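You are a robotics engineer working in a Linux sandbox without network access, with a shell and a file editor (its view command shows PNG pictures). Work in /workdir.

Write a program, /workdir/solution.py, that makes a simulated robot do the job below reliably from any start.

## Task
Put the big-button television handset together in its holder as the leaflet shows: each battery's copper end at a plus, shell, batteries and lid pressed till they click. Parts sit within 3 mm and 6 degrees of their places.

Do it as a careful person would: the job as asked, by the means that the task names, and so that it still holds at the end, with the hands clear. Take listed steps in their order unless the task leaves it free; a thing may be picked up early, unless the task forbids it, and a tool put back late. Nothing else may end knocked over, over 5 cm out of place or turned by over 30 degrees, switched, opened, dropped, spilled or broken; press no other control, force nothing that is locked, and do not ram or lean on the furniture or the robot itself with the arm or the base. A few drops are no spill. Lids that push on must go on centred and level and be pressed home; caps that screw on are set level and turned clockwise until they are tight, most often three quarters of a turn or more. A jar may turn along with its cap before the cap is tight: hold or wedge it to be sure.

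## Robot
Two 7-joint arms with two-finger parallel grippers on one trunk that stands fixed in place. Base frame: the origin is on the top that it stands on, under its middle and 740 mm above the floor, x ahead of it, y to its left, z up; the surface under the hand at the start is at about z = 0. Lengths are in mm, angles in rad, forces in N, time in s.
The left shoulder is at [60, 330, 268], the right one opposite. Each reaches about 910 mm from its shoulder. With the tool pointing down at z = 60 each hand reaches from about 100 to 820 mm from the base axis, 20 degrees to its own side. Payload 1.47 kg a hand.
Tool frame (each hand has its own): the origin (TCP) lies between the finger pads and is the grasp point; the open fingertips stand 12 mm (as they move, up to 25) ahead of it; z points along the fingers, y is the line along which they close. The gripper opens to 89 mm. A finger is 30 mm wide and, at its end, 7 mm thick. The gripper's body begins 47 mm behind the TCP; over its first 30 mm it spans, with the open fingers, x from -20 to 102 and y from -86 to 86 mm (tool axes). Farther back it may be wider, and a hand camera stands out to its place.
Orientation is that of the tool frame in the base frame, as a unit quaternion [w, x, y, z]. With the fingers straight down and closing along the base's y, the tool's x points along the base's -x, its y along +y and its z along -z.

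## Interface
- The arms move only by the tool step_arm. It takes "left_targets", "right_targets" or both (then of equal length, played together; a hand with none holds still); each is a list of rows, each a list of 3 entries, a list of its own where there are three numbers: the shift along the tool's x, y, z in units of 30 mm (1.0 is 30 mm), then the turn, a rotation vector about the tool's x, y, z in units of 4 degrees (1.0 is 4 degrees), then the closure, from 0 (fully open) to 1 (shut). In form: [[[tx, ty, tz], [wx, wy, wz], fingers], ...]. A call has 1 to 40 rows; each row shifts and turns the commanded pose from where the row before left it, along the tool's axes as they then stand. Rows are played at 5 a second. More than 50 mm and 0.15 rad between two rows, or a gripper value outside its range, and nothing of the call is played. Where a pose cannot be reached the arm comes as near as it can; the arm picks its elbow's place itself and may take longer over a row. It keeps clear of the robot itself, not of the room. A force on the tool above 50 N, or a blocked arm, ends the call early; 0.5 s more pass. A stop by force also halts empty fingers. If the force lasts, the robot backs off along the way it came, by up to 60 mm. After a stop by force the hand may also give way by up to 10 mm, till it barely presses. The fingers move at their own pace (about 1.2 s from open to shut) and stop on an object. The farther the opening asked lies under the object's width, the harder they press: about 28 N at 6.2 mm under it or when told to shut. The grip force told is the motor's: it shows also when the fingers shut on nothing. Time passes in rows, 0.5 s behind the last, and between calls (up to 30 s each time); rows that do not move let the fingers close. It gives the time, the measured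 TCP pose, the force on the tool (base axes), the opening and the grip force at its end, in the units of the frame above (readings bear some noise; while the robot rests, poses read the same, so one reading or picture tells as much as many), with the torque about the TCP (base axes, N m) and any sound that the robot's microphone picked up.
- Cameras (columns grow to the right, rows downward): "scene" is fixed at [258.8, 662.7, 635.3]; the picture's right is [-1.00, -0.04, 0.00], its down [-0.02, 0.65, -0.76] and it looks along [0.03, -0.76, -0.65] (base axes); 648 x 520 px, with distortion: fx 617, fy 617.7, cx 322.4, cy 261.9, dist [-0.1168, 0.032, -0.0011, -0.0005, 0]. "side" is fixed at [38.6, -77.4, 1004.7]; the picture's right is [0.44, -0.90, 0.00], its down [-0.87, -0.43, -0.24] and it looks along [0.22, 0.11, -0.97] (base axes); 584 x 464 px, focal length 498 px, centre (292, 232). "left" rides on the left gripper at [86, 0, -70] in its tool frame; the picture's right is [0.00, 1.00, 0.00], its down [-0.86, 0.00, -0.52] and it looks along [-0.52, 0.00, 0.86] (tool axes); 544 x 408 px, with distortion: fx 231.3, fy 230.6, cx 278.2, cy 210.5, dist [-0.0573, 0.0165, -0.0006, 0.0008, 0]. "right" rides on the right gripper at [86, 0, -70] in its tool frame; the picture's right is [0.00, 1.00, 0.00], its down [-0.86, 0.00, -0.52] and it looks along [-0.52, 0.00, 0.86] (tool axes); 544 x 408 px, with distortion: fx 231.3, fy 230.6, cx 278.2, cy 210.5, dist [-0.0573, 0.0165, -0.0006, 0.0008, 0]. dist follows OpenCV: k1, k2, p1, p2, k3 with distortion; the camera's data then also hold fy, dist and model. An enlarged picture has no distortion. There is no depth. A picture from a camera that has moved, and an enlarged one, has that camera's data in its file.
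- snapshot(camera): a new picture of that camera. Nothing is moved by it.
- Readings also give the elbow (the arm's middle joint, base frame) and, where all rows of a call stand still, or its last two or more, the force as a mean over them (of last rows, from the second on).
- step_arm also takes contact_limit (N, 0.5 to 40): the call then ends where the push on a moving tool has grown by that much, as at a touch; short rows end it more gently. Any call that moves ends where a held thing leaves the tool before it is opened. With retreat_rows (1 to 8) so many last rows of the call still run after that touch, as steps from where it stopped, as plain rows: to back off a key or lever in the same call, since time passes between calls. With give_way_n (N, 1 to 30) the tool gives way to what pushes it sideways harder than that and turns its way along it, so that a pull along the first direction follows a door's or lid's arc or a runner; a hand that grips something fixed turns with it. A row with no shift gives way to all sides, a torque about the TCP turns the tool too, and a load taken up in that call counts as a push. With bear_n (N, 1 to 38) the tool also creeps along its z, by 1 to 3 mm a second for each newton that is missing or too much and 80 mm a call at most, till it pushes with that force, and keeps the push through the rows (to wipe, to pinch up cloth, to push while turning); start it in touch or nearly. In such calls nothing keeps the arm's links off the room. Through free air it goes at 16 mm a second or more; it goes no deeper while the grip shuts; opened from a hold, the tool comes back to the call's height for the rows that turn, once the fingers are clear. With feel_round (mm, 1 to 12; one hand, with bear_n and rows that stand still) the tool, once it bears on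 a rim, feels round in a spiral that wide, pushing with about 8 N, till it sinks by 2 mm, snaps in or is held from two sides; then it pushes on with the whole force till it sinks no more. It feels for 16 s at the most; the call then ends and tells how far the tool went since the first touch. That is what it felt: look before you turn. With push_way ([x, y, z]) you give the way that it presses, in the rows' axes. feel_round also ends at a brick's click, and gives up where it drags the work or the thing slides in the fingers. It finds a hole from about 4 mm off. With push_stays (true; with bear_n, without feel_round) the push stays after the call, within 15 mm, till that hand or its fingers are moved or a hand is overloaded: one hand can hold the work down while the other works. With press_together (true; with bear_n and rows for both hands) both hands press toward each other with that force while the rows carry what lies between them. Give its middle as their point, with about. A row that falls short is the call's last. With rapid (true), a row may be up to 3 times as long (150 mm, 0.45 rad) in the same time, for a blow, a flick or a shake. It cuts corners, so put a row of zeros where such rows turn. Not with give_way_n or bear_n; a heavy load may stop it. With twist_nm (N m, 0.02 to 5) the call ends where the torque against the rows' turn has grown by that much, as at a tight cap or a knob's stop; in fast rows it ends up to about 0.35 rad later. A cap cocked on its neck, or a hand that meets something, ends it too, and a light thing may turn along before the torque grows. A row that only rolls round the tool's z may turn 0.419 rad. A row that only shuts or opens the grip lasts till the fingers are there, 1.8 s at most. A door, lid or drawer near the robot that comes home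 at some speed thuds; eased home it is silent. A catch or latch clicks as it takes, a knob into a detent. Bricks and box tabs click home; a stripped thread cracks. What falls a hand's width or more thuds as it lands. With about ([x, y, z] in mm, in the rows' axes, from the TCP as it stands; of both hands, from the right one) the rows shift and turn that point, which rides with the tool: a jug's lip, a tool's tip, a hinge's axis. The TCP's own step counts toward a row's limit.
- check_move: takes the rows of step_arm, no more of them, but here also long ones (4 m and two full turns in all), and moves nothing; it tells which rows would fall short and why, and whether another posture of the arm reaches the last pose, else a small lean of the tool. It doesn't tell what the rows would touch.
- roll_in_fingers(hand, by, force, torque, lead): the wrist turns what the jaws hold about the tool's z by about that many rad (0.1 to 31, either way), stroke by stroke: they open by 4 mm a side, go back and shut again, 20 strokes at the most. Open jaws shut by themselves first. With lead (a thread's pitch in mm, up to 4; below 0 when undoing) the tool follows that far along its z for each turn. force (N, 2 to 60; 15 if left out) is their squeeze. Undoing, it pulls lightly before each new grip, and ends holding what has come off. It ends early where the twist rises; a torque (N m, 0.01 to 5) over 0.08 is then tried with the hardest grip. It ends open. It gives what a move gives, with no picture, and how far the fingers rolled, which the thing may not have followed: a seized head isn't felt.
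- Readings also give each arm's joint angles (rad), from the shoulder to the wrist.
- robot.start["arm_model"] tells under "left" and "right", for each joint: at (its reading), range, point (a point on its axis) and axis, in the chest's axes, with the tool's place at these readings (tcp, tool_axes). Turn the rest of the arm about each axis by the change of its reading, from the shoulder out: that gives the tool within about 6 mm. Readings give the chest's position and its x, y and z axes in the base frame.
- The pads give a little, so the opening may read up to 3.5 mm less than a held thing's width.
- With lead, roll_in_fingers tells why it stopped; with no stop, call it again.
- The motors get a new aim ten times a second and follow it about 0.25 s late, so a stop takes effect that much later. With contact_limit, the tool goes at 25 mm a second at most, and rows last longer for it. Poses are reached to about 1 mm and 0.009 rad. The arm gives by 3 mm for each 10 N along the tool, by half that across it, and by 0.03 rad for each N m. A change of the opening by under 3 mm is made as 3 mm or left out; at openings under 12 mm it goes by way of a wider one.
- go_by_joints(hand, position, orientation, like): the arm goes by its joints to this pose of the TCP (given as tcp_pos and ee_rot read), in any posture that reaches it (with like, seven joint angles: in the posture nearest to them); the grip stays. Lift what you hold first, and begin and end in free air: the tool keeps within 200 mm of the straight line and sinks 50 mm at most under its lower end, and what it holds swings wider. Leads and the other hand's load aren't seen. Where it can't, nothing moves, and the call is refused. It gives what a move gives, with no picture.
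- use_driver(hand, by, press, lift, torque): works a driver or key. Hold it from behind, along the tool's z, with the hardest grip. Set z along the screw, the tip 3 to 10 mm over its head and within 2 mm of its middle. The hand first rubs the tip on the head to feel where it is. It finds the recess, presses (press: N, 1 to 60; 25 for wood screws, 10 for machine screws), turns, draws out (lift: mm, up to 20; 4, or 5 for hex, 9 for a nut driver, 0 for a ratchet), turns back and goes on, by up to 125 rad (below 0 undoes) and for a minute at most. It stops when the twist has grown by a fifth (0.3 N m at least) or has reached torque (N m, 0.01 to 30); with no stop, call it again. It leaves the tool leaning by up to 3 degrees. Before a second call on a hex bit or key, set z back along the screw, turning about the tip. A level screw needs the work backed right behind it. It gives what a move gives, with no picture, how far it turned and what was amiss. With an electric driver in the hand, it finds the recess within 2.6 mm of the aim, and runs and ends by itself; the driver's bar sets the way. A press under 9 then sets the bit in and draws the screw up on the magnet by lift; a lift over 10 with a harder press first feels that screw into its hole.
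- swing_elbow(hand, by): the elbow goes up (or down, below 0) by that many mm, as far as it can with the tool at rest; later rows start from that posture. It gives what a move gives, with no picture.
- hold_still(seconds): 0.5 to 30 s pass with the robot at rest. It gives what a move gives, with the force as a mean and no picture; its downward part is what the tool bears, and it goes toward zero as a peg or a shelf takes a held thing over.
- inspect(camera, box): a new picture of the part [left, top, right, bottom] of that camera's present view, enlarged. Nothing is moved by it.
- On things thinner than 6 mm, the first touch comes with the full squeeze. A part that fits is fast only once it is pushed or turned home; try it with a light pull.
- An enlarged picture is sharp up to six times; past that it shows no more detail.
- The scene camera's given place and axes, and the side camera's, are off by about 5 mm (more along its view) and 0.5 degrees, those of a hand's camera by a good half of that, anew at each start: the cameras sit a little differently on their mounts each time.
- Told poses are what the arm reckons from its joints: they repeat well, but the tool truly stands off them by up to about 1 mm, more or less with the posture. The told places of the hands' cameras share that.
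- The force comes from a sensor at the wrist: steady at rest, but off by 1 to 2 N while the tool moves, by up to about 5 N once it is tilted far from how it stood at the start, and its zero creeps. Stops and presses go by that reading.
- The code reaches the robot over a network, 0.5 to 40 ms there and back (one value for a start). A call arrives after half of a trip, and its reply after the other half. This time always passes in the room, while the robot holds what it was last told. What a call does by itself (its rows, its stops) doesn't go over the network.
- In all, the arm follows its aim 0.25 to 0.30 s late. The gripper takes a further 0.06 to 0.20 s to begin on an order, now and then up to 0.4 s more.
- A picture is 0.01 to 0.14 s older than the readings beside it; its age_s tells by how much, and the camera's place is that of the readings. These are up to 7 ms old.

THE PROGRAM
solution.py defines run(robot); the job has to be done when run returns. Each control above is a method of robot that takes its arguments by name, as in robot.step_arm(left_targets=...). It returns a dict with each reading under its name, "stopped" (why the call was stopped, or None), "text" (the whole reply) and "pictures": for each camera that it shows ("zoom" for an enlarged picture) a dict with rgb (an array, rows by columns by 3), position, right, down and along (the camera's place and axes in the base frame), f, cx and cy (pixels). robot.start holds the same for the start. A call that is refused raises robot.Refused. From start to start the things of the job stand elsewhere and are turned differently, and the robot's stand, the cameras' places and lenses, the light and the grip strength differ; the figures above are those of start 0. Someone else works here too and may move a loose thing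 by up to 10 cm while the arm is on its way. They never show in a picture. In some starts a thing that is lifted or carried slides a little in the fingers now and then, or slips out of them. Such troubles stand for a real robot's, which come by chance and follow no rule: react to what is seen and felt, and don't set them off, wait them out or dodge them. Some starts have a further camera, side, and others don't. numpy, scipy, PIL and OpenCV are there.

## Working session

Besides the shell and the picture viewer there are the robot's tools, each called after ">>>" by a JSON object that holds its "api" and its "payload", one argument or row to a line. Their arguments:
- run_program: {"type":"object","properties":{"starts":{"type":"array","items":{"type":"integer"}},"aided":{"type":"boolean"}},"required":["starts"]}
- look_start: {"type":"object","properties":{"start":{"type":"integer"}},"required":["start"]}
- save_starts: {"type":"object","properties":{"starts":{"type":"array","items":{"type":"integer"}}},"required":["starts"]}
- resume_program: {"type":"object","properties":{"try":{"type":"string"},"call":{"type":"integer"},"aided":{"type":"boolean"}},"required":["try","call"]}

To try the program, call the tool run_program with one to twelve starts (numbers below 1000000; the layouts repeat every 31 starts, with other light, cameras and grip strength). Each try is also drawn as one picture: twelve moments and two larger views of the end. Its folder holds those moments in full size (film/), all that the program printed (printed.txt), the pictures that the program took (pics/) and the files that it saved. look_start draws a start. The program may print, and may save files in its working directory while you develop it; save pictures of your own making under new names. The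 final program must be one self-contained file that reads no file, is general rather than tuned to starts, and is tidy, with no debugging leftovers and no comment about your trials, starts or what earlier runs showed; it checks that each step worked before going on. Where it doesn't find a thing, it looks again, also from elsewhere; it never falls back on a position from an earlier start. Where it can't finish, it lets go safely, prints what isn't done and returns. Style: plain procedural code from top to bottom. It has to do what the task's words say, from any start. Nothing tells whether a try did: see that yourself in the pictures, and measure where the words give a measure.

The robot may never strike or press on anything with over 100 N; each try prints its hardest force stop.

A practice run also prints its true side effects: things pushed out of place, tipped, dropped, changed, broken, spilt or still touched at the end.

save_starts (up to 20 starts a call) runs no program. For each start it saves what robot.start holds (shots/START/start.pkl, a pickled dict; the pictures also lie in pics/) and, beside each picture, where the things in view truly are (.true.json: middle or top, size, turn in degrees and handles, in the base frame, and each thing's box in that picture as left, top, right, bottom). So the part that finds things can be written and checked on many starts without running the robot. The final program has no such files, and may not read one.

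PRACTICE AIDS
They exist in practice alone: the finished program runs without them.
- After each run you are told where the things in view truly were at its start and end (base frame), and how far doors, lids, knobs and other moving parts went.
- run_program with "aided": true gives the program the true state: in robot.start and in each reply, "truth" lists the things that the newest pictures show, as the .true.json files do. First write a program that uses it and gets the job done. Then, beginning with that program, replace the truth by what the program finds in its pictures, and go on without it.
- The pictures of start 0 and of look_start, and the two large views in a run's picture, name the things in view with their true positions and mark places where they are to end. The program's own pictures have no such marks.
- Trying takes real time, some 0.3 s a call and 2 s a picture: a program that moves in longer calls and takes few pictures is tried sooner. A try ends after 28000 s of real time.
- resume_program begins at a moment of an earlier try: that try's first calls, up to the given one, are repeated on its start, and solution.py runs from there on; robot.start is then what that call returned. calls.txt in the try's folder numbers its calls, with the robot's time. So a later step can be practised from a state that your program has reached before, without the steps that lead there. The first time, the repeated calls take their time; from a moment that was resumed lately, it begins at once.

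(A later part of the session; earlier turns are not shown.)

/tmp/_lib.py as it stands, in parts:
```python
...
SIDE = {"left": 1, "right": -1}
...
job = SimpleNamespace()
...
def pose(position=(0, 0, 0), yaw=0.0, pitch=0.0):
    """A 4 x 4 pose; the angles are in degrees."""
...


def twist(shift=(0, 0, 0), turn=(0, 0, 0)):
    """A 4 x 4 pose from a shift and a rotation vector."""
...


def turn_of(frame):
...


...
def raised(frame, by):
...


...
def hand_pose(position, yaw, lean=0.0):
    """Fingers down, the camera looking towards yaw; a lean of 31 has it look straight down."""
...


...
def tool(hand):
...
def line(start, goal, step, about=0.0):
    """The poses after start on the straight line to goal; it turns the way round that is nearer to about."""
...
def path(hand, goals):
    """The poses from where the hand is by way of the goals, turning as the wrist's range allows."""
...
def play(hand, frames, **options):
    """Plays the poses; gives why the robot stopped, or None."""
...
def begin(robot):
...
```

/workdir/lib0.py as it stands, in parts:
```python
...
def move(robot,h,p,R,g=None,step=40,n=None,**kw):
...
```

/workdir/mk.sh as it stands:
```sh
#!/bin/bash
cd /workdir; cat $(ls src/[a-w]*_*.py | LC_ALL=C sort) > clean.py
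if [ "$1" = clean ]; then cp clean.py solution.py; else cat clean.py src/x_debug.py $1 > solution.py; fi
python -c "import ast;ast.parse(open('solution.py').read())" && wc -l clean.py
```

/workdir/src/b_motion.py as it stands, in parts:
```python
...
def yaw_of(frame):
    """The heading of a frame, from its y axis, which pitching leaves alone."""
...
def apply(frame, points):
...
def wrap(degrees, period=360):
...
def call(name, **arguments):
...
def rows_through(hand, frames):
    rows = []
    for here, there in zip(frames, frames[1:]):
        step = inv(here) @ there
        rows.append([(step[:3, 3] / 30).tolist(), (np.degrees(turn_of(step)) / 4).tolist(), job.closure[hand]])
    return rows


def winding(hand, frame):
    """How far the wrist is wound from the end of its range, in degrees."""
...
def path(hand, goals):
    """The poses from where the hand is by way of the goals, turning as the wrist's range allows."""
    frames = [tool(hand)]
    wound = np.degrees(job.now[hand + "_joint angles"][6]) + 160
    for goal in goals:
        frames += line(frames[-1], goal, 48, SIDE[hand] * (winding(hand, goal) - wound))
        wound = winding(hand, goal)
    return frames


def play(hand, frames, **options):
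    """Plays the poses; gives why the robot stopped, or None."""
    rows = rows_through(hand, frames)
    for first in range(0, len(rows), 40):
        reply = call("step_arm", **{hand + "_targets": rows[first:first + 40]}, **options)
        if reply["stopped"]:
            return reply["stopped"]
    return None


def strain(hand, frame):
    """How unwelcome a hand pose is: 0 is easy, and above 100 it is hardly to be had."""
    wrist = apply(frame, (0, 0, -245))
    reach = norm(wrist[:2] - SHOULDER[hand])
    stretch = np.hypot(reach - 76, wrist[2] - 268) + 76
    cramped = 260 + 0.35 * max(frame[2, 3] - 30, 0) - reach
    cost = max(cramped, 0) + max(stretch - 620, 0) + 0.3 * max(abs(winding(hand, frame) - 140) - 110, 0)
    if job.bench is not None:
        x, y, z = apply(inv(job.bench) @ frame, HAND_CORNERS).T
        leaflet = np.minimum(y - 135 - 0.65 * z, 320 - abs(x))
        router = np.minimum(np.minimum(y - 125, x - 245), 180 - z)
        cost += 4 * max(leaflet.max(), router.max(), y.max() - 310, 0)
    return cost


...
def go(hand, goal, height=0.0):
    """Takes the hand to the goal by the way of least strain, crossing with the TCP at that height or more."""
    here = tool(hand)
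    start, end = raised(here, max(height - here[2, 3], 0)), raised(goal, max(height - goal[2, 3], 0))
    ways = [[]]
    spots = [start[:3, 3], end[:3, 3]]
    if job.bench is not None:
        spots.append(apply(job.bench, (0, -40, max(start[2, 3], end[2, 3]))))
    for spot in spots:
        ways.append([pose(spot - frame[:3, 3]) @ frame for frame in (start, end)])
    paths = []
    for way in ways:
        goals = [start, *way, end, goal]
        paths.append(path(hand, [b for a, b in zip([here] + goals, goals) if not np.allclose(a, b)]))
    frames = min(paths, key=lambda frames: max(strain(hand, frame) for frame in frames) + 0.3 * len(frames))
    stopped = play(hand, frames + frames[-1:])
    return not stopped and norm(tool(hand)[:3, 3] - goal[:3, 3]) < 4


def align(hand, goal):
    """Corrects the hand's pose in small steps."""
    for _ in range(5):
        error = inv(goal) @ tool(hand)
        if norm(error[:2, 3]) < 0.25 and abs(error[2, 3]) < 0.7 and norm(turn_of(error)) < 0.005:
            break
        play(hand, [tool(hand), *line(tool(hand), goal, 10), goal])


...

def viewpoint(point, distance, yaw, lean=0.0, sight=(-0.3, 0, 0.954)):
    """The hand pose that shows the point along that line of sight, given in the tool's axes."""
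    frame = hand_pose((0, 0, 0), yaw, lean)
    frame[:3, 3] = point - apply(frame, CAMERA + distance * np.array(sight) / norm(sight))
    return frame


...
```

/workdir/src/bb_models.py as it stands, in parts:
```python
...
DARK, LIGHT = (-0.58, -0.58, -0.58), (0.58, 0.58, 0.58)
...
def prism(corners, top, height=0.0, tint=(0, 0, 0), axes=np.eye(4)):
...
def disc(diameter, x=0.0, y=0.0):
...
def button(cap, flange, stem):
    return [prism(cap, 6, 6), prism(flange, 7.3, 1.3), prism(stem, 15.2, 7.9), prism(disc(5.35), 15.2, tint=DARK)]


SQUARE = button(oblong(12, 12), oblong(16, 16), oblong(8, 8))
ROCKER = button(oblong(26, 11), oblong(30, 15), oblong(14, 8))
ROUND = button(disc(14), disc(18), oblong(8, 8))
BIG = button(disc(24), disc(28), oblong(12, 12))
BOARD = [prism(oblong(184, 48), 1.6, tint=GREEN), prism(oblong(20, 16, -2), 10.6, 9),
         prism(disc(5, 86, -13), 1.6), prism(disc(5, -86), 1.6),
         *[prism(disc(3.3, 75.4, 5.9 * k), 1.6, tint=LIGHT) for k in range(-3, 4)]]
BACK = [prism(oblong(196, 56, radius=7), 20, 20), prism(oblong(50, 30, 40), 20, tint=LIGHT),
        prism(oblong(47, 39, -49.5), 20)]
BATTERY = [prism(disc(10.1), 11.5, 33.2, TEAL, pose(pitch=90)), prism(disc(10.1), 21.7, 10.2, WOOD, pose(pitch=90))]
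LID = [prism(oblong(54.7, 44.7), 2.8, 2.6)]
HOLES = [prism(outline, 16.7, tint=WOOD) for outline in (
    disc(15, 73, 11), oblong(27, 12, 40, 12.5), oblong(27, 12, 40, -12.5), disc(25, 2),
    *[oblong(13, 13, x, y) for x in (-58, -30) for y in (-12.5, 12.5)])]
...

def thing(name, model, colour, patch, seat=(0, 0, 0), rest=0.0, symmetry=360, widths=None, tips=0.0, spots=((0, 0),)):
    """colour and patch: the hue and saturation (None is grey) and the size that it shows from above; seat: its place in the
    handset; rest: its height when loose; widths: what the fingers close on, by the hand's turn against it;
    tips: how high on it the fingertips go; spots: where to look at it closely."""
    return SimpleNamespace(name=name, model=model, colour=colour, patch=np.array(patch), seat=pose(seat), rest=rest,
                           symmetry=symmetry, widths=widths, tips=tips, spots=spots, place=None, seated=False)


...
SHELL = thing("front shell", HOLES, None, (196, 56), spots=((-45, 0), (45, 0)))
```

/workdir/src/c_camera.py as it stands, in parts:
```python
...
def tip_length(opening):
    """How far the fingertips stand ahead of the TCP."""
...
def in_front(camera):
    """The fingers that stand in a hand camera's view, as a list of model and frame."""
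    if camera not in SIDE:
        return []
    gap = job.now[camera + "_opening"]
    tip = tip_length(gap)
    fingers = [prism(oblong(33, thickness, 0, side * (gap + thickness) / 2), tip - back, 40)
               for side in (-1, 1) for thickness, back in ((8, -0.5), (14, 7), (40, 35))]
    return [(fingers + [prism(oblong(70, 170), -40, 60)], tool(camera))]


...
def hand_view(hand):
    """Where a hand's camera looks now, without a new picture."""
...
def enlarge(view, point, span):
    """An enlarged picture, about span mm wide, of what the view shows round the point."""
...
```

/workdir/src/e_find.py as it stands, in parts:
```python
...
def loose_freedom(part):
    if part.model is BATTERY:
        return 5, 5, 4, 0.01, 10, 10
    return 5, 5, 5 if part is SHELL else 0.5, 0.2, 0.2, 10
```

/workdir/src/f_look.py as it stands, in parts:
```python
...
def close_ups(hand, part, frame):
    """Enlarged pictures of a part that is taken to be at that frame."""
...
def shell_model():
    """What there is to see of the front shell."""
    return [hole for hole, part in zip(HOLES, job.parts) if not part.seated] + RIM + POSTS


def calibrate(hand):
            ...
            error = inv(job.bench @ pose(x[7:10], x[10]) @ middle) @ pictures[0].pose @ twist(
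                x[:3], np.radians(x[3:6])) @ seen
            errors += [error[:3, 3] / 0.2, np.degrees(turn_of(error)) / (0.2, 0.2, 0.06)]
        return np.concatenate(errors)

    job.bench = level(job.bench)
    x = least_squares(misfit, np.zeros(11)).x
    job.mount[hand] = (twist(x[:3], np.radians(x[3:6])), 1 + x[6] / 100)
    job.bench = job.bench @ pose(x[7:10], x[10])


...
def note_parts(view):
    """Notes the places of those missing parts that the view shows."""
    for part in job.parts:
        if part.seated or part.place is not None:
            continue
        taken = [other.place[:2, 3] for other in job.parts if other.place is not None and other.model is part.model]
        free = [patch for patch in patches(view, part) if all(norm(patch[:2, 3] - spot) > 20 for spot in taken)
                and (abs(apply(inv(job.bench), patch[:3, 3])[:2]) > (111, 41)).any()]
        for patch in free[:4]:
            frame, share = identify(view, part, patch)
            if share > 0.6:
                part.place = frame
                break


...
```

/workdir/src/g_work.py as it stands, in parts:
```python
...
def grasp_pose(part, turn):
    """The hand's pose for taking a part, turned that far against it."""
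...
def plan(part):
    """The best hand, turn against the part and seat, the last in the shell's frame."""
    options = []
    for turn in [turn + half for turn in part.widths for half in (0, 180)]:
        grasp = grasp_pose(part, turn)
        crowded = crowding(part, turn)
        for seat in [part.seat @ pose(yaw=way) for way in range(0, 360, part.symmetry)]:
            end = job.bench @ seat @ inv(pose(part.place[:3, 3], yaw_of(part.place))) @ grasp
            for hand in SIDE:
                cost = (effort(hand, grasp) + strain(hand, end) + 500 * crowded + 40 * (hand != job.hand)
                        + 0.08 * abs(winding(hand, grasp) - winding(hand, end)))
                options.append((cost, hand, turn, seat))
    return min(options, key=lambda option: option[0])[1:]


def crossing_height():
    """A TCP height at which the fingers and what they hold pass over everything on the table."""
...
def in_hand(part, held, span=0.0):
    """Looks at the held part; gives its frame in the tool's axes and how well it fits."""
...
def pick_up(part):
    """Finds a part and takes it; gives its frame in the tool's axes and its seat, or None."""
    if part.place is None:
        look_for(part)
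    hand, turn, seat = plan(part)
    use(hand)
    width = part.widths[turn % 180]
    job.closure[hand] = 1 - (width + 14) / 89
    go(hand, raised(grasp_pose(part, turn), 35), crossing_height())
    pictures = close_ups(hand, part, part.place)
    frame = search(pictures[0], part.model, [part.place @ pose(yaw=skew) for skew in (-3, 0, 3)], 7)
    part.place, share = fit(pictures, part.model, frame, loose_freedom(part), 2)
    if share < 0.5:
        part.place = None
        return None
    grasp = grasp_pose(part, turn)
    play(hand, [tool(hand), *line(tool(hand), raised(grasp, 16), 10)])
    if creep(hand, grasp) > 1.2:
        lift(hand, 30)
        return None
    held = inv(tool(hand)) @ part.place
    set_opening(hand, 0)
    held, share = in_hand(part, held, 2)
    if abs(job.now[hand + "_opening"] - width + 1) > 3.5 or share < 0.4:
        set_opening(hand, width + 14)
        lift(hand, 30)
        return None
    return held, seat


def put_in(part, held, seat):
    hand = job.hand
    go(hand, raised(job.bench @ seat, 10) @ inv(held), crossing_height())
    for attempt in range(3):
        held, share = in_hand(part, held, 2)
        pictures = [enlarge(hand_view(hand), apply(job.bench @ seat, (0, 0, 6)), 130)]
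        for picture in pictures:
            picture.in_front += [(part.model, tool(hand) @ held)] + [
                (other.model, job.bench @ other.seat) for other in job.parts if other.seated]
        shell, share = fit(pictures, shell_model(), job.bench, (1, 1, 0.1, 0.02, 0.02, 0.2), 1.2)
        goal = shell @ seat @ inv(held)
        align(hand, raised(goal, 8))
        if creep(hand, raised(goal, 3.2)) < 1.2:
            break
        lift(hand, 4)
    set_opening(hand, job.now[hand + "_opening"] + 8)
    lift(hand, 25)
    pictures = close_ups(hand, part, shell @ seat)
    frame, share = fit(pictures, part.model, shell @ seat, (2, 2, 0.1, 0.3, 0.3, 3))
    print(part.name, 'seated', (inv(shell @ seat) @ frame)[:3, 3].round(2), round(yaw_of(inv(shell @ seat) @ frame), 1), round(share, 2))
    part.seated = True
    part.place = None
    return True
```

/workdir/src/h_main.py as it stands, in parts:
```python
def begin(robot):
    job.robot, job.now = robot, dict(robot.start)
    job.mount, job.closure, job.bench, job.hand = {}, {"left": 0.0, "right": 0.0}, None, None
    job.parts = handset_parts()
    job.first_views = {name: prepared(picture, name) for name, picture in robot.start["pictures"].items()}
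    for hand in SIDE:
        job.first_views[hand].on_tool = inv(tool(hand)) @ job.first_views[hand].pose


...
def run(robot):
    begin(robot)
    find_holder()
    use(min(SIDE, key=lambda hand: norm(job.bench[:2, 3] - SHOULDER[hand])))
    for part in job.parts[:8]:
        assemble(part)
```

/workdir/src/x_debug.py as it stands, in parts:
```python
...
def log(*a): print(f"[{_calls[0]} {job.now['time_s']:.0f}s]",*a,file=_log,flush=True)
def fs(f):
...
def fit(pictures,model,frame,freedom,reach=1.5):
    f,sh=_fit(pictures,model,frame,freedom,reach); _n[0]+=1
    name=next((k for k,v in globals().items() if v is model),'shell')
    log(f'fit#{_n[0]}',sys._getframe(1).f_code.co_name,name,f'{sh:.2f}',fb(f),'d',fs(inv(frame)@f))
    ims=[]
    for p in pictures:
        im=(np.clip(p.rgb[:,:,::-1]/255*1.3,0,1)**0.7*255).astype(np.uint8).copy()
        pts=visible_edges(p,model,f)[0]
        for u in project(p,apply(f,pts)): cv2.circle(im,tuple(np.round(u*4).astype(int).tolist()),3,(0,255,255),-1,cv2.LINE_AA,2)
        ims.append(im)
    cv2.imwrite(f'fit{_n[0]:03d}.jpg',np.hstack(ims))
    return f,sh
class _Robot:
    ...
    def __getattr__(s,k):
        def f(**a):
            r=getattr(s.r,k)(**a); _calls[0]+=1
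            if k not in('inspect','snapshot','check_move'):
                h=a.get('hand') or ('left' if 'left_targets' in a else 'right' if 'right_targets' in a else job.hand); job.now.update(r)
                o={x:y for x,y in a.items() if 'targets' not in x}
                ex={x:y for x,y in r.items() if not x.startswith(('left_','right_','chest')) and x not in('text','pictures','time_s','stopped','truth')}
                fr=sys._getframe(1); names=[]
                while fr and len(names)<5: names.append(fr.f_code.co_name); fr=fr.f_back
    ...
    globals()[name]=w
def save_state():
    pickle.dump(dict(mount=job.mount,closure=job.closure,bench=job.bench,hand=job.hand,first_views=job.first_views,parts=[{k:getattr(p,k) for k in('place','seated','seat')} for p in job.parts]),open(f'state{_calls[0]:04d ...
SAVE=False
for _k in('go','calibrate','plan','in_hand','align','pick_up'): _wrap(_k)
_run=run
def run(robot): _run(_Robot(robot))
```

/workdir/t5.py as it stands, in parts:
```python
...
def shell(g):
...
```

View /workdir/v/a.png

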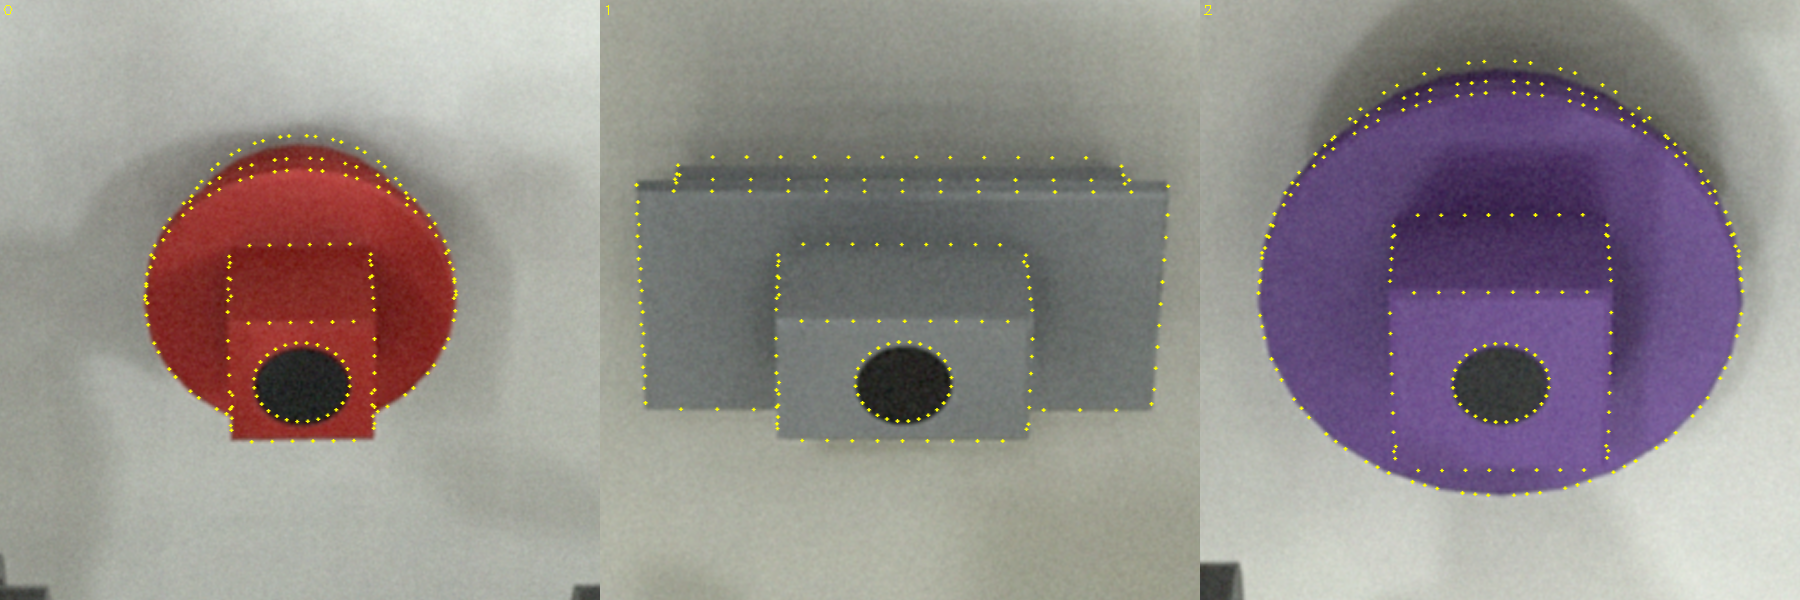

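```bash
cd /workdir && python - <<'EOF'
s=open('src/bb_models.py').read()
s=s.replace("[prism(cap, 6, 6), prism(flange, 7.3, 1.3), prism(stem, 15.2, 7.9), prism(disc(5.35), 15.2, tint=DARK)]","[prism(cap, 6, 4.9), prism(flange, 7.25, 1.25), prism(stem, 15.05, 7.8), prism(disc(5.35), 15.5, tint=DARK)]")
open('src/bb_models.py','w').write(s)
s=open('src/x_debug.py').read()
s=s.replace("('left_','right_','chest')","('left','right','chest')")
s=s.replace("    cv2.imwrite(f'fit","    if SAVE: pickle.dump(([{**{k:v for k,v in vars(p).items() if k not in('smooth','rgb')},'png':cv2.imencode('.png',p.rgb)[1]} for p in pictures],name,model,frame,freedom,reach,f,job.bench,tool(job.hand or 'left')),open(f'fit{_n[0]:03d}.pkl','wb'))\n    cv2.imwrite(f'fit")
open('src/x_debug.py','w').write(s)
EOF
cat > e1.py <<'EOF'

def run(robot):
    begin(robot); h='right'; rng=np.random.default_rng(0)
    aim=[tool(h)]
    def mv(frames,**o):
        play(h,[aim[0],*frames],**o); aim[0]=frames[-1]
    G=hand_pose((355,-40,90),0)
    mv(path(h,[G])[1:]+[G])
    def err(): e=inv(aim[0])@tool(h); return np.r_[e[:3,3],np.degrees(turn_of(e))]
    print('first',err())
    for name in ('6mm','2mm_c','3mm','3mm_c','5mm_c','1mm','6mm_nozero','wig'):
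        E=[]
        for i in range(7):
            g=pose((*rng.uniform(-2,2,2),0))@G@pose(yaw=rng.uniform(-1,1))
            mv([raised(g,10)])
            if name=='6mm': mv([raised(g,6),g,g])
            if name=='6mm_nozero': mv([raised(g,6),g])
            if name=='wig': mv([raised(g,6)@twist((2,2,0),(.02,.02,.02)),g,g])
            if name[:3] in('2mm','3mm','5mm','1mm'): mv(line(aim[0],g,float(name[0])+.4)+[g],**({'contact_limit':4} if '_c' in name else {}))
            E.append(err())
        E=np.array(E); print(name,'mean',E.mean(0),'sd',E.std(0))
    E=[]
    for i in range(10): mv([aim[0]@pose((.3,0,0))]*2); E.append(err())
    print(np.array(E))
EOF
./mk.sh e1.py
```

```text
806 clean.py
```

>>> {"api": "run_program", "payload": {
  "starts": [0]
}}

```text
start 0: the program ran to its end; ended at 137 s after 123 calls; force stops 0; side effects: none; picture: runs/010_start0/film.png
truly, at the start (base frame, mm): round button middle [478.0, 65.0, 8.0], turned 172.0 degrees; rocker button middle [356.0, 202.0, 8.0], turned -58.0 degrees; rocker button middle [412.0, 118.0, 8.0], turned 179.0 degrees; big round button middle [332.0, 151.0, 8.0], turned -110.0 degrees; square button middle [454.0, 213.0, 8.0], turned 127.0 degrees; square button middle [253.0, 35.0, 8.0], turned 92.0 degrees; square button middle [239.0, 149.0, 8.0], turned -70.0 degrees; square button middle [251.0, 0.0, 8.0], turned -167.0 degrees; circuit board middle [461.0, -56.0, 17.0], turned -89.0 degrees; handset back shell middle [168.0, -37.0, 10.0], turned -109.0 degrees; copper-ended battery middle [199.0, -187.0, 5.0], turned -44.0 degrees; copper-ended battery middle [237.0, -294.0, 5.0], turned 53.0 degrees; battery lid middle [411.0, -214.0, 18.0], turned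 -91.0 degrees; handset leaflet middle [614.0, 5.0, 133.0], turned -94.0 degrees; handset front shell middle [355.0, -40.0, 24.0], turned -90.0 degrees; battery rest middle [361.0, -213.0, 9.0], turned -91.0 degrees
truly, at the end (base frame, mm): round button middle [478.0, 65.0, 8.0], turned 172.0 degrees; rocker button middle [356.0, 202.0, 8.0], turned -58.0 degrees; rocker button middle [412.0, 118.0, 8.0], turned 179.0 degrees; big round button middle [332.0, 151.0, 8.0], turned -110.0 degrees; square button middle [454.0, 213.0, 8.0], turned 127.0 degrees; square button middle [253.0, 35.0, 8.0], turned 92.0 degrees; square button middle [239.0, 149.0, 8.0], turned -70.0 degrees; square button middle [251.0, 0.0, 8.0], turned -167.0 degrees; circuit board middle [461.0, -56.0, 17.0], turned -89.0 degrees; handset back shell middle [168.0, -37.0, 10.0], turned -109.0 degrees; copper-ended battery middle [199.0, -187.0, 5.0], turned -44.0 degrees; copper-ended battery middle [237.0, -294.0, 5.0], turned 53.0 degrees; battery lid middle [411.0, -214.0, 18.0], turned -91.0 degrees; handset front shell middle [355.0, -40.0, 24.0], turned -90.0 degrees; ribbed rest middle [461.0, -56.0, 6.0], turned -89.0 degrees; battery rest middle [361.0, -213.0, 9.0], turned -91.0 degrees
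first [ 0.4   0.   -0.2   0.23  0.11 -0.11]
6mm mean [ 0.22 -0.31 -0.11  0.1   0.07 -0.05] sd [0.27 0.22 0.31 0.04 0.06 0.12]
2mm_c mean [ 0.41 -0.39 -0.16  0.02 -0.02 -0.01] sd [0.19 0.3  0.21 0.07 0.04 0.12]
3mm mean [ 0.53 -0.34 -0.3   0.15  0.1  -0.13] sd [0.33 0.27 0.3  0.05 0.04 0.13]
3mm_c mean [ 0.52 -0.32 -1.11  0.16  0.05 -0.12] sd [0.21 0.26 0.19 0.06 0.06 0.11]
5mm_c mean [ 0.4  -0.43 -1.53  0.11 -0.   -0.  ] sd [0.28 0.31 0.22 0.   0.   0.15]
1mm mean [ 0.58 -0.35 -2.93  0.16  0.07 -0.06] sd [0.25 0.29 0.57 0.08 0.06 0.14]
6mm_nozero mean [ 0.43 -0.36 -3.9   0.06  0.2   0.01] sd [0.25 0.14 0.32 0.06 0.05 0.12]
wig mean [ 0.51 -0.12 -3.97  0.03  0.08 -0.04] sd [0.21 0.17 0.22 0.12 0.1  0.16]
[[-0.06  0.22 -4.4   0.12  0.23  0.19]
 [-0.36  0.22 -4.4   0.12  0.23  0.19]
 [ 0.44  0.1  -4.2   0.12  0.23  0.19]
 [ 0.04  0.1  -4.3   0.12  0.23  0.19]
 [-0.26  0.1  -4.3   0.12  0.23  0.19]
 [-0.56  0.1  -4.3   0.12  0.23  0.19]
 [ 0.34 -0.01 -4.2   0.12  0.23  0.19]
 [-0.06 -0.01 -4.2   0.12  0.23  0.19]
 [-0.36 -0.01 -4.2   0.12  0.23  0.19]
 [ 0.43 -0.12 -4.2   0.12  0.23  0.19]]
```

```bash
cd /workdir && python - <<'EOF'
s=open('src/b_motion.py').read()
def rep(a,b):
    global s
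    assert a in s,a; s=s.replace(a,b)
rep('''    for here, there in zip(frames, frames[1:]):
        step''','''    for here, there in zip([job.aim[hand], *frames], frames):
        step''')
rep('''    frames = [tool(hand)]
    wound =''','''    frames = [job.aim[hand]]
    wound =''')
rep('''        wound = winding(hand, goal)
    return frames
''','''        wound = winding(hand, goal)
    return frames[1:]
''')
i=s.index('def play'); j=s.index('def strain')
s=s[:i]+'''def play(hand, frames, **options):
    """Plays the poses and keeps track of the arm's aim, which the tool follows only to a millimetre."""
    rows = rows_through(hand, frames)
    for first in range(0, len(rows), 40):
        reply = call("step_arm", **{hand + "_targets": rows[first:first + 40]}, **options)
        if reply["stopped"]:
            break
    error = inv(frames[-1]) @ tool(hand)
    trust = 1 if reply["stopped"] or norm(error[:3, 3]) > 1.6 else 0.35
    job.aim[hand] = frames[-1] @ twist(trust * error[:3, 3], trust * turn_of(error))
    return reply


'''+s[j:]
rep('''    here = tool(hand)
    start, end =''','''    here = job.aim[hand]
    start, end =''')
rep('''        paths.append(path(hand, [b for a, b in zip([here] + goals, goals) if not np.allclose(a, b)]))''','''        paths.append(path(hand, [b for a, b in zip([here] + goals, goals) if not np.allclose(a, b)]) + [goal])''')
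rep('''    stopped = play(hand, frames + frames[-1:])
    return not stopped and norm''','''    return not play(hand, frames)["stopped"] and norm''')
i=s.index('def align'); j=s.index('def viewpoint')
s=s[:i]+'''def slide(hand, goal):
    """A short, straight move."""
    play(hand, line(job.aim[hand], goal, 12) + [goal])


def lift(hand, by):
    slide(hand, raised(job.aim[hand], by))


def creep(hand, goal, limit=4.0):
    """Moves gently towards the goal, up to the first touch; gives how far above it the hand ends."""
    play(hand, line(job.aim[hand], goal, 2.0) + [goal], contact_limit=limit)
    return tool(hand)[2, 3] - goal[2, 3]


def bear(hand, force, rows, **options):
    """Pushes along the fingers with that force; gives the reply."""
    return play(hand, [job.aim[hand]] * rows, bear_n=force, **options)


def set_opening(hand, opening):
    job.closure[hand] = float(np.clip(1 - opening / 89, 0, 1))
    play(hand, [job.aim[hand]])


'''+s[j:]
open('src/b_motion.py','w').write(s)

s=open('src/c_camera.py').read()
rep('''    gap = job.now[camera + "_opening"]
    tip = tip_length(gap)''','''    tip, gap = tip_length(job.now[camera + "_opening"]), job.now[camera + "_opening"] + 3''')
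rep('((8, -0.5), (14, 7), (40, 35))','((7, -0.5), (13, 7), (40, 35))')
open('src/c_camera.py','w').write(s)

s=open('src/bb_models.py').read()
i=s.index('def thing')
s=s[:i]+'''def thing(name, model, colour, patch, seat=(0, 0, 0), **more):
    """A part of the handset.

    colour, patch: the hue and saturation (None is grey) and the size that it shows from above
    base, seat: the part that it goes into, and where
    rest: its height when it lies loose
    widths: what the fingers close on, by the hand's turn against it
    tips: how high on it the fingertips go
    entry, release: how far above its seat it begins to go in, and is let go
    press: the height of its top, if it has to be pressed till it clicks
    spots: where to look at it closely"""
    plain = dict(base=None, rest=0.0, symmetry=360, entry=6, release=0, press=None, spots=[(0, 0)])
    return SimpleNamespace(name=name, model=model, colour=colour, patch=np.array(patch), seat=pose(seat),
                           place=None, seated=False, **{**plain, **more})


def handset_parts(shell):
    """The parts in the leaflet's order."""
    key = dict(base=shell, tips=9.5, release=3.2)
    stem = dict(key, symmetry=90, widths={0: 8, 90: 8})
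    rocker = dict(key, symmetry=180, widths={0: 8, 90: 14})
    back = thing("back shell", BACK, None, (196, 56), (0, 0, 23), base=shell, widths={0: 56}, tips=7, entry=13,
                 press=20, spots=[(-55, 0), (50, 0)])
    cell = dict(base=back, rest=5.25, widths={0: 10.5}, tips=-3, entry=11, release=9.5, press=5.25)
    return [
        thing("round button", ROUND, (1, 0.7), (18, 18), (73, 11, 11), **stem),
        thing("first rocker", ROCKER, None, (30, 15), (40, 12.5, 11), **rocker),
        thing("second rocker", ROCKER, None, (30, 15), (40, -12.5, 11), **rocker),
        thing("big button", BIG, (265, 0.55), (28, 28), (2, 0, 11), **dict(stem, widths={0: 12, 90: 12})),
        thing("orange button", SQUARE, (23, 0.83), (16, 16), (-30, 12.5, 11), **stem),
        thing("green button", SQUARE, (127, 0.45), (16, 16), (-30, -12.5, 11), **stem),
        thing("yellow button", SQUARE, (47, 0.88), (16, 16), (-58, 12.5, 11), **stem),
        thing("blue button", SQUARE, (222, 0.65), (16, 16), (-58, -12.5, 11), **stem),
        thing("circuit board", BOARD, (140, 0.42), (184, 48), (0, 0, 27), base=shell, rest=12,
              widths={0: 16, 90: 20}, tips=3.2, spots=[(-60, 0), (60, 0)]),
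        back,
        thing("first battery", BATTERY, (178, 0.42), (33, 10), (-49.5, -7.2, 14.25), **cell),
        thing("second battery", BATTERY, (178, 0.42), (33, 10), (-49.5, 7.2, 14.25), **cell),
        thing("battery lid", LID, None, (55, 45), (-49.5, 0, 20), base=back, rest=19, widths={0: 45, 90: 55},
              tips=-1.5, release=1.5, press=3)]
'''
open('src/bb_models.py','w').write(s)

s=open('src/e_find.py').read()
rep('part is SHELL','part is job.shell')
open('src/e_find.py','w').write(s)
s=open('src/f_look.py').read()
s=s.replace('SHELL','job.shell')
rep('''    job.bench = job.bench @ pose(x[7:10], x[10])''','''    job.shell.place = job.bench = job.bench @ pose(x[7:10], x[10])''')
open('src/f_look.py','w').write(s)
s=open('src/h_main.py').read()
rep('''    job.parts = handset_parts()''','''    job.aim = {hand: tool(hand) for hand in SIDE}
    job.shell = thing("front shell", HOLES, None, (196, 56), spots=[(-45, 0), (45, 0)])
    job.parts = handset_parts(job.shell)
    job.parts[11].seat = job.parts[11].seat @ pose(yaw=180)''')
rep('job.parts[:8]','job.parts')
open('src/h_main.py','w').write(s)

s=open('src/g_work.py').read()
rep('end = job.bench @ seat @','end = part.base.place @ seat @')
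rep('''    play(hand, [tool(hand), *line(tool(hand), raised(grasp, 16), 10)])''','''    slide(hand, raised(grasp, 14))''')
rep('''    grasp = grasp_pose(part, turn)
    slide''','''    if part.model is LID and abs(wrap(yaw_of(part.place) - yaw_of(job.bench))) > 90:
        part.place, turn = part.place @ pose(yaw=180), turn + 180
    grasp = grasp_pose(part, turn)
    slide''')
s=s.replace('''    if part.model is LID and abs(wrap(yaw_of(part.place) - yaw_of(job.bench))) > 90:
        part.place, turn = part.place @ pose(yaw=180), turn + 180
''','')
i=s.index('def put_in')
s=s[:i]+'''def press_home(part):
    """Presses on a part with shut fingers; tells whether it clicked."""
    hand = job.hand
    set_opening(hand, 0)
    top = hand_pose(apply(part.place, (0, 0, part.press + 24.3)), yaw_of(tool(hand)))
    slide(hand, raised(top, 12))
    creep(hand, raised(top, -2))
    for force in (12, 22, 35):
        reply = bear(hand, force, 8)
        log(reply["text"][-300:])
    lift(hand, 30)


def put_in(part, held, seat):
    hand, base = job.hand, part.base
    go(hand, raised(base.place @ seat, part.entry + 5) @ inv(held), crossing_height())
    held, share = in_hand(part, held, 2)
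    pictures = [enlarge(hand_view(hand), apply(base.place @ seat, (*spot, 6)), 120) for spot in part.spots]
    for picture in pictures:
        picture.in_front += [(part.model, tool(hand) @ held)] + [
            (other.model, other.place) for other in job.parts if other.seated and other.base is base]
    model = shell_model() if base is job.shell else base.model
    place, share = fit(pictures, model, base.place, (1, 1, 0.3, 0.02, 0.02, 0.2), 1.2)
    goal = place @ seat @ inv(held)
    slide(hand, raised(goal, part.entry + 2))
    if creep(hand, raised(goal, part.release - 2 * (part.release < 2))) > 2 + 2 * (part.release < 2):
        log(bear(hand, 6, 5, feel_round=3)["text"][-400:])
    set_opening(hand, job.now[hand + "_opening"] + 8)
    lift(hand, 25)
    part.place = place @ seat
    for _ in range(2):
        pictures = close_ups(hand, part, part.place)
        frame, share = fit(pictures, part.model, part.place, (2, 2, 0.1 if part.press is None else 2, 0.3, 0.3, 3), 2.5)
        log(part.name, 'seated', fs(inv(part.place) @ frame), round(share, 2))
        if part.press is None or _:
            break
        press_home(part)
    part.seated = True
    return True
'''
open('src/g_work.py','w').write(s)
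s=open('src/f_look.py').read()
rep('''            if share > 0.6:
''','''            if share > 0.6:
                if part.model is LID and abs(wrap(yaw_of(frame) - yaw_of(job.bench))) > 90:
                    frame = frame @ pose(yaw=180)
''')
open('src/f_look.py','w').write(s)
s=open('src/x_debug.py').read()
rep("'align',",""); rep("SAVE=False","SAVE=True")
i=s.index('def save_state'); j=s.index('SAVE=True')
s=s[:i]+'''def save_state():
    fv={k:{a:(b if a not in('rgb','smooth') else b.shape) for a,b in vars(v).items()} for k,v in job.first_views.items()}
    pickle.dump(dict(mount=job.mount,closure=job.closure,aim=job.aim,bench=job.bench,hand=job.hand,fv=fv,parts=[{k:getattr(p,k) for k in('place','seated')} for p in [job.shell]+job.parts]),open(f'state{_calls[0]:04d}.pkl','wb'))
def load_state(robot,S):
    job.robot,job.now=robot,dict(robot.start)
    job.shell=thing("front shell", HOLES, None, (196, 56), spots=[(-45, 0), (45, 0)]); job.parts=handset_parts(job.shell)
    job.parts[11].seat = job.parts[11].seat @ pose(yaw=180)
    for k in('mount','closure','aim','bench','hand'): setattr(job,k,S[k])
    job.first_views={k:SimpleNamespace(**{**v,'rgb':np.zeros(v['rgb'],np.uint8)}) for k,v in S['fv'].items()}
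    for p,d in zip([job.shell]+job.parts,S['parts']): vars(p).update(d)
'''+s[j:]
open('src/x_debug.py','w').write(s)
EOF
./mk.sh
```

```text
836 clean.py
```

>>> {"api": "run_program", "payload": {
  "starts": [0]
}}

```text
start 0: the program ran to its end; ended at 364 s after 304 calls; force stops 0; side effects: none; picture: runs/011_start0/film.png
truly, at the start (base frame, mm): round button middle [478.0, 65.0, 8.0], turned 172.0 degrees; rocker button middle [356.0, 202.0, 8.0], turned -58.0 degrees; rocker button middle [412.0, 118.0, 8.0], turned 179.0 degrees; big round button middle [332.0, 151.0, 8.0], turned -110.0 degrees; square button middle [454.0, 213.0, 8.0], turned 127.0 degrees; square button middle [253.0, 35.0, 8.0], turned 92.0 degrees; square button middle [239.0, 149.0, 8.0], turned -70.0 degrees; square button middle [251.0, 0.0, 8.0], turned -167.0 degrees; circuit board middle [461.0, -56.0, 17.0], turned -89.0 degrees; handset back shell middle [168.0, -37.0, 10.0], turned -109.0 degrees; copper-ended battery middle [199.0, -187.0, 5.0], turned -44.0 degrees; copper-ended battery middle [237.0, -294.0, 5.0], turned 53.0 degrees; battery lid middle [411.0, -214.0, 18.0], turned -91.0 degrees; handset leaflet middle [614.0, 5.0, 133.0], turned -94.0 degrees; handset front shell middle [355.0, -40.0, 24.0], turned -90.0 degrees; battery rest middle [361.0, -213.0, 9.0], turned -91.0 degrees
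truly, at the end (base frame, mm): round button middle [366.0, -114.0, 19.0], turned -175.0 degrees; rocker button middle [368.0, -81.0, 19.0], turned -90.0 degrees; rocker button middle [343.0, -80.0, 19.0], turned 90.0 degrees; big round button middle [355.0, -42.0, 19.0], turned -88.0 degrees; square button middle [368.0, -10.0, 19.0], turned 90.0 degrees; square button middle [343.0, -11.0, 19.0], turned 90.0 degrees; square button middle [368.0, 18.0, 19.0], turned -89.0 degrees; square button middle [343.0, 18.0, 19.0], turned -180.0 degrees; circuit board middle [355.0, -40.0, 32.0], turned -90.0 degrees; handset back shell middle [356.0, -40.0, 33.0], turned -90.0 degrees; copper-ended battery middle [348.0, 9.0, 37.0], turned -90.0 degrees; copper-ended battery middle [363.0, 9.0, 37.0], turned 90.0 degrees; battery lid middle [355.0, 9.0, 43.0], turned -89.0 degrees; handset front shell middle [356.0, -40.0, 24.0], turned -90.0 degrees; ribbed rest middle [461.0, -56.0, 6.0], turned -89.0 degrees; battery rest middle [361.0, -213.0, 9.0], turned -91.0 degrees
```

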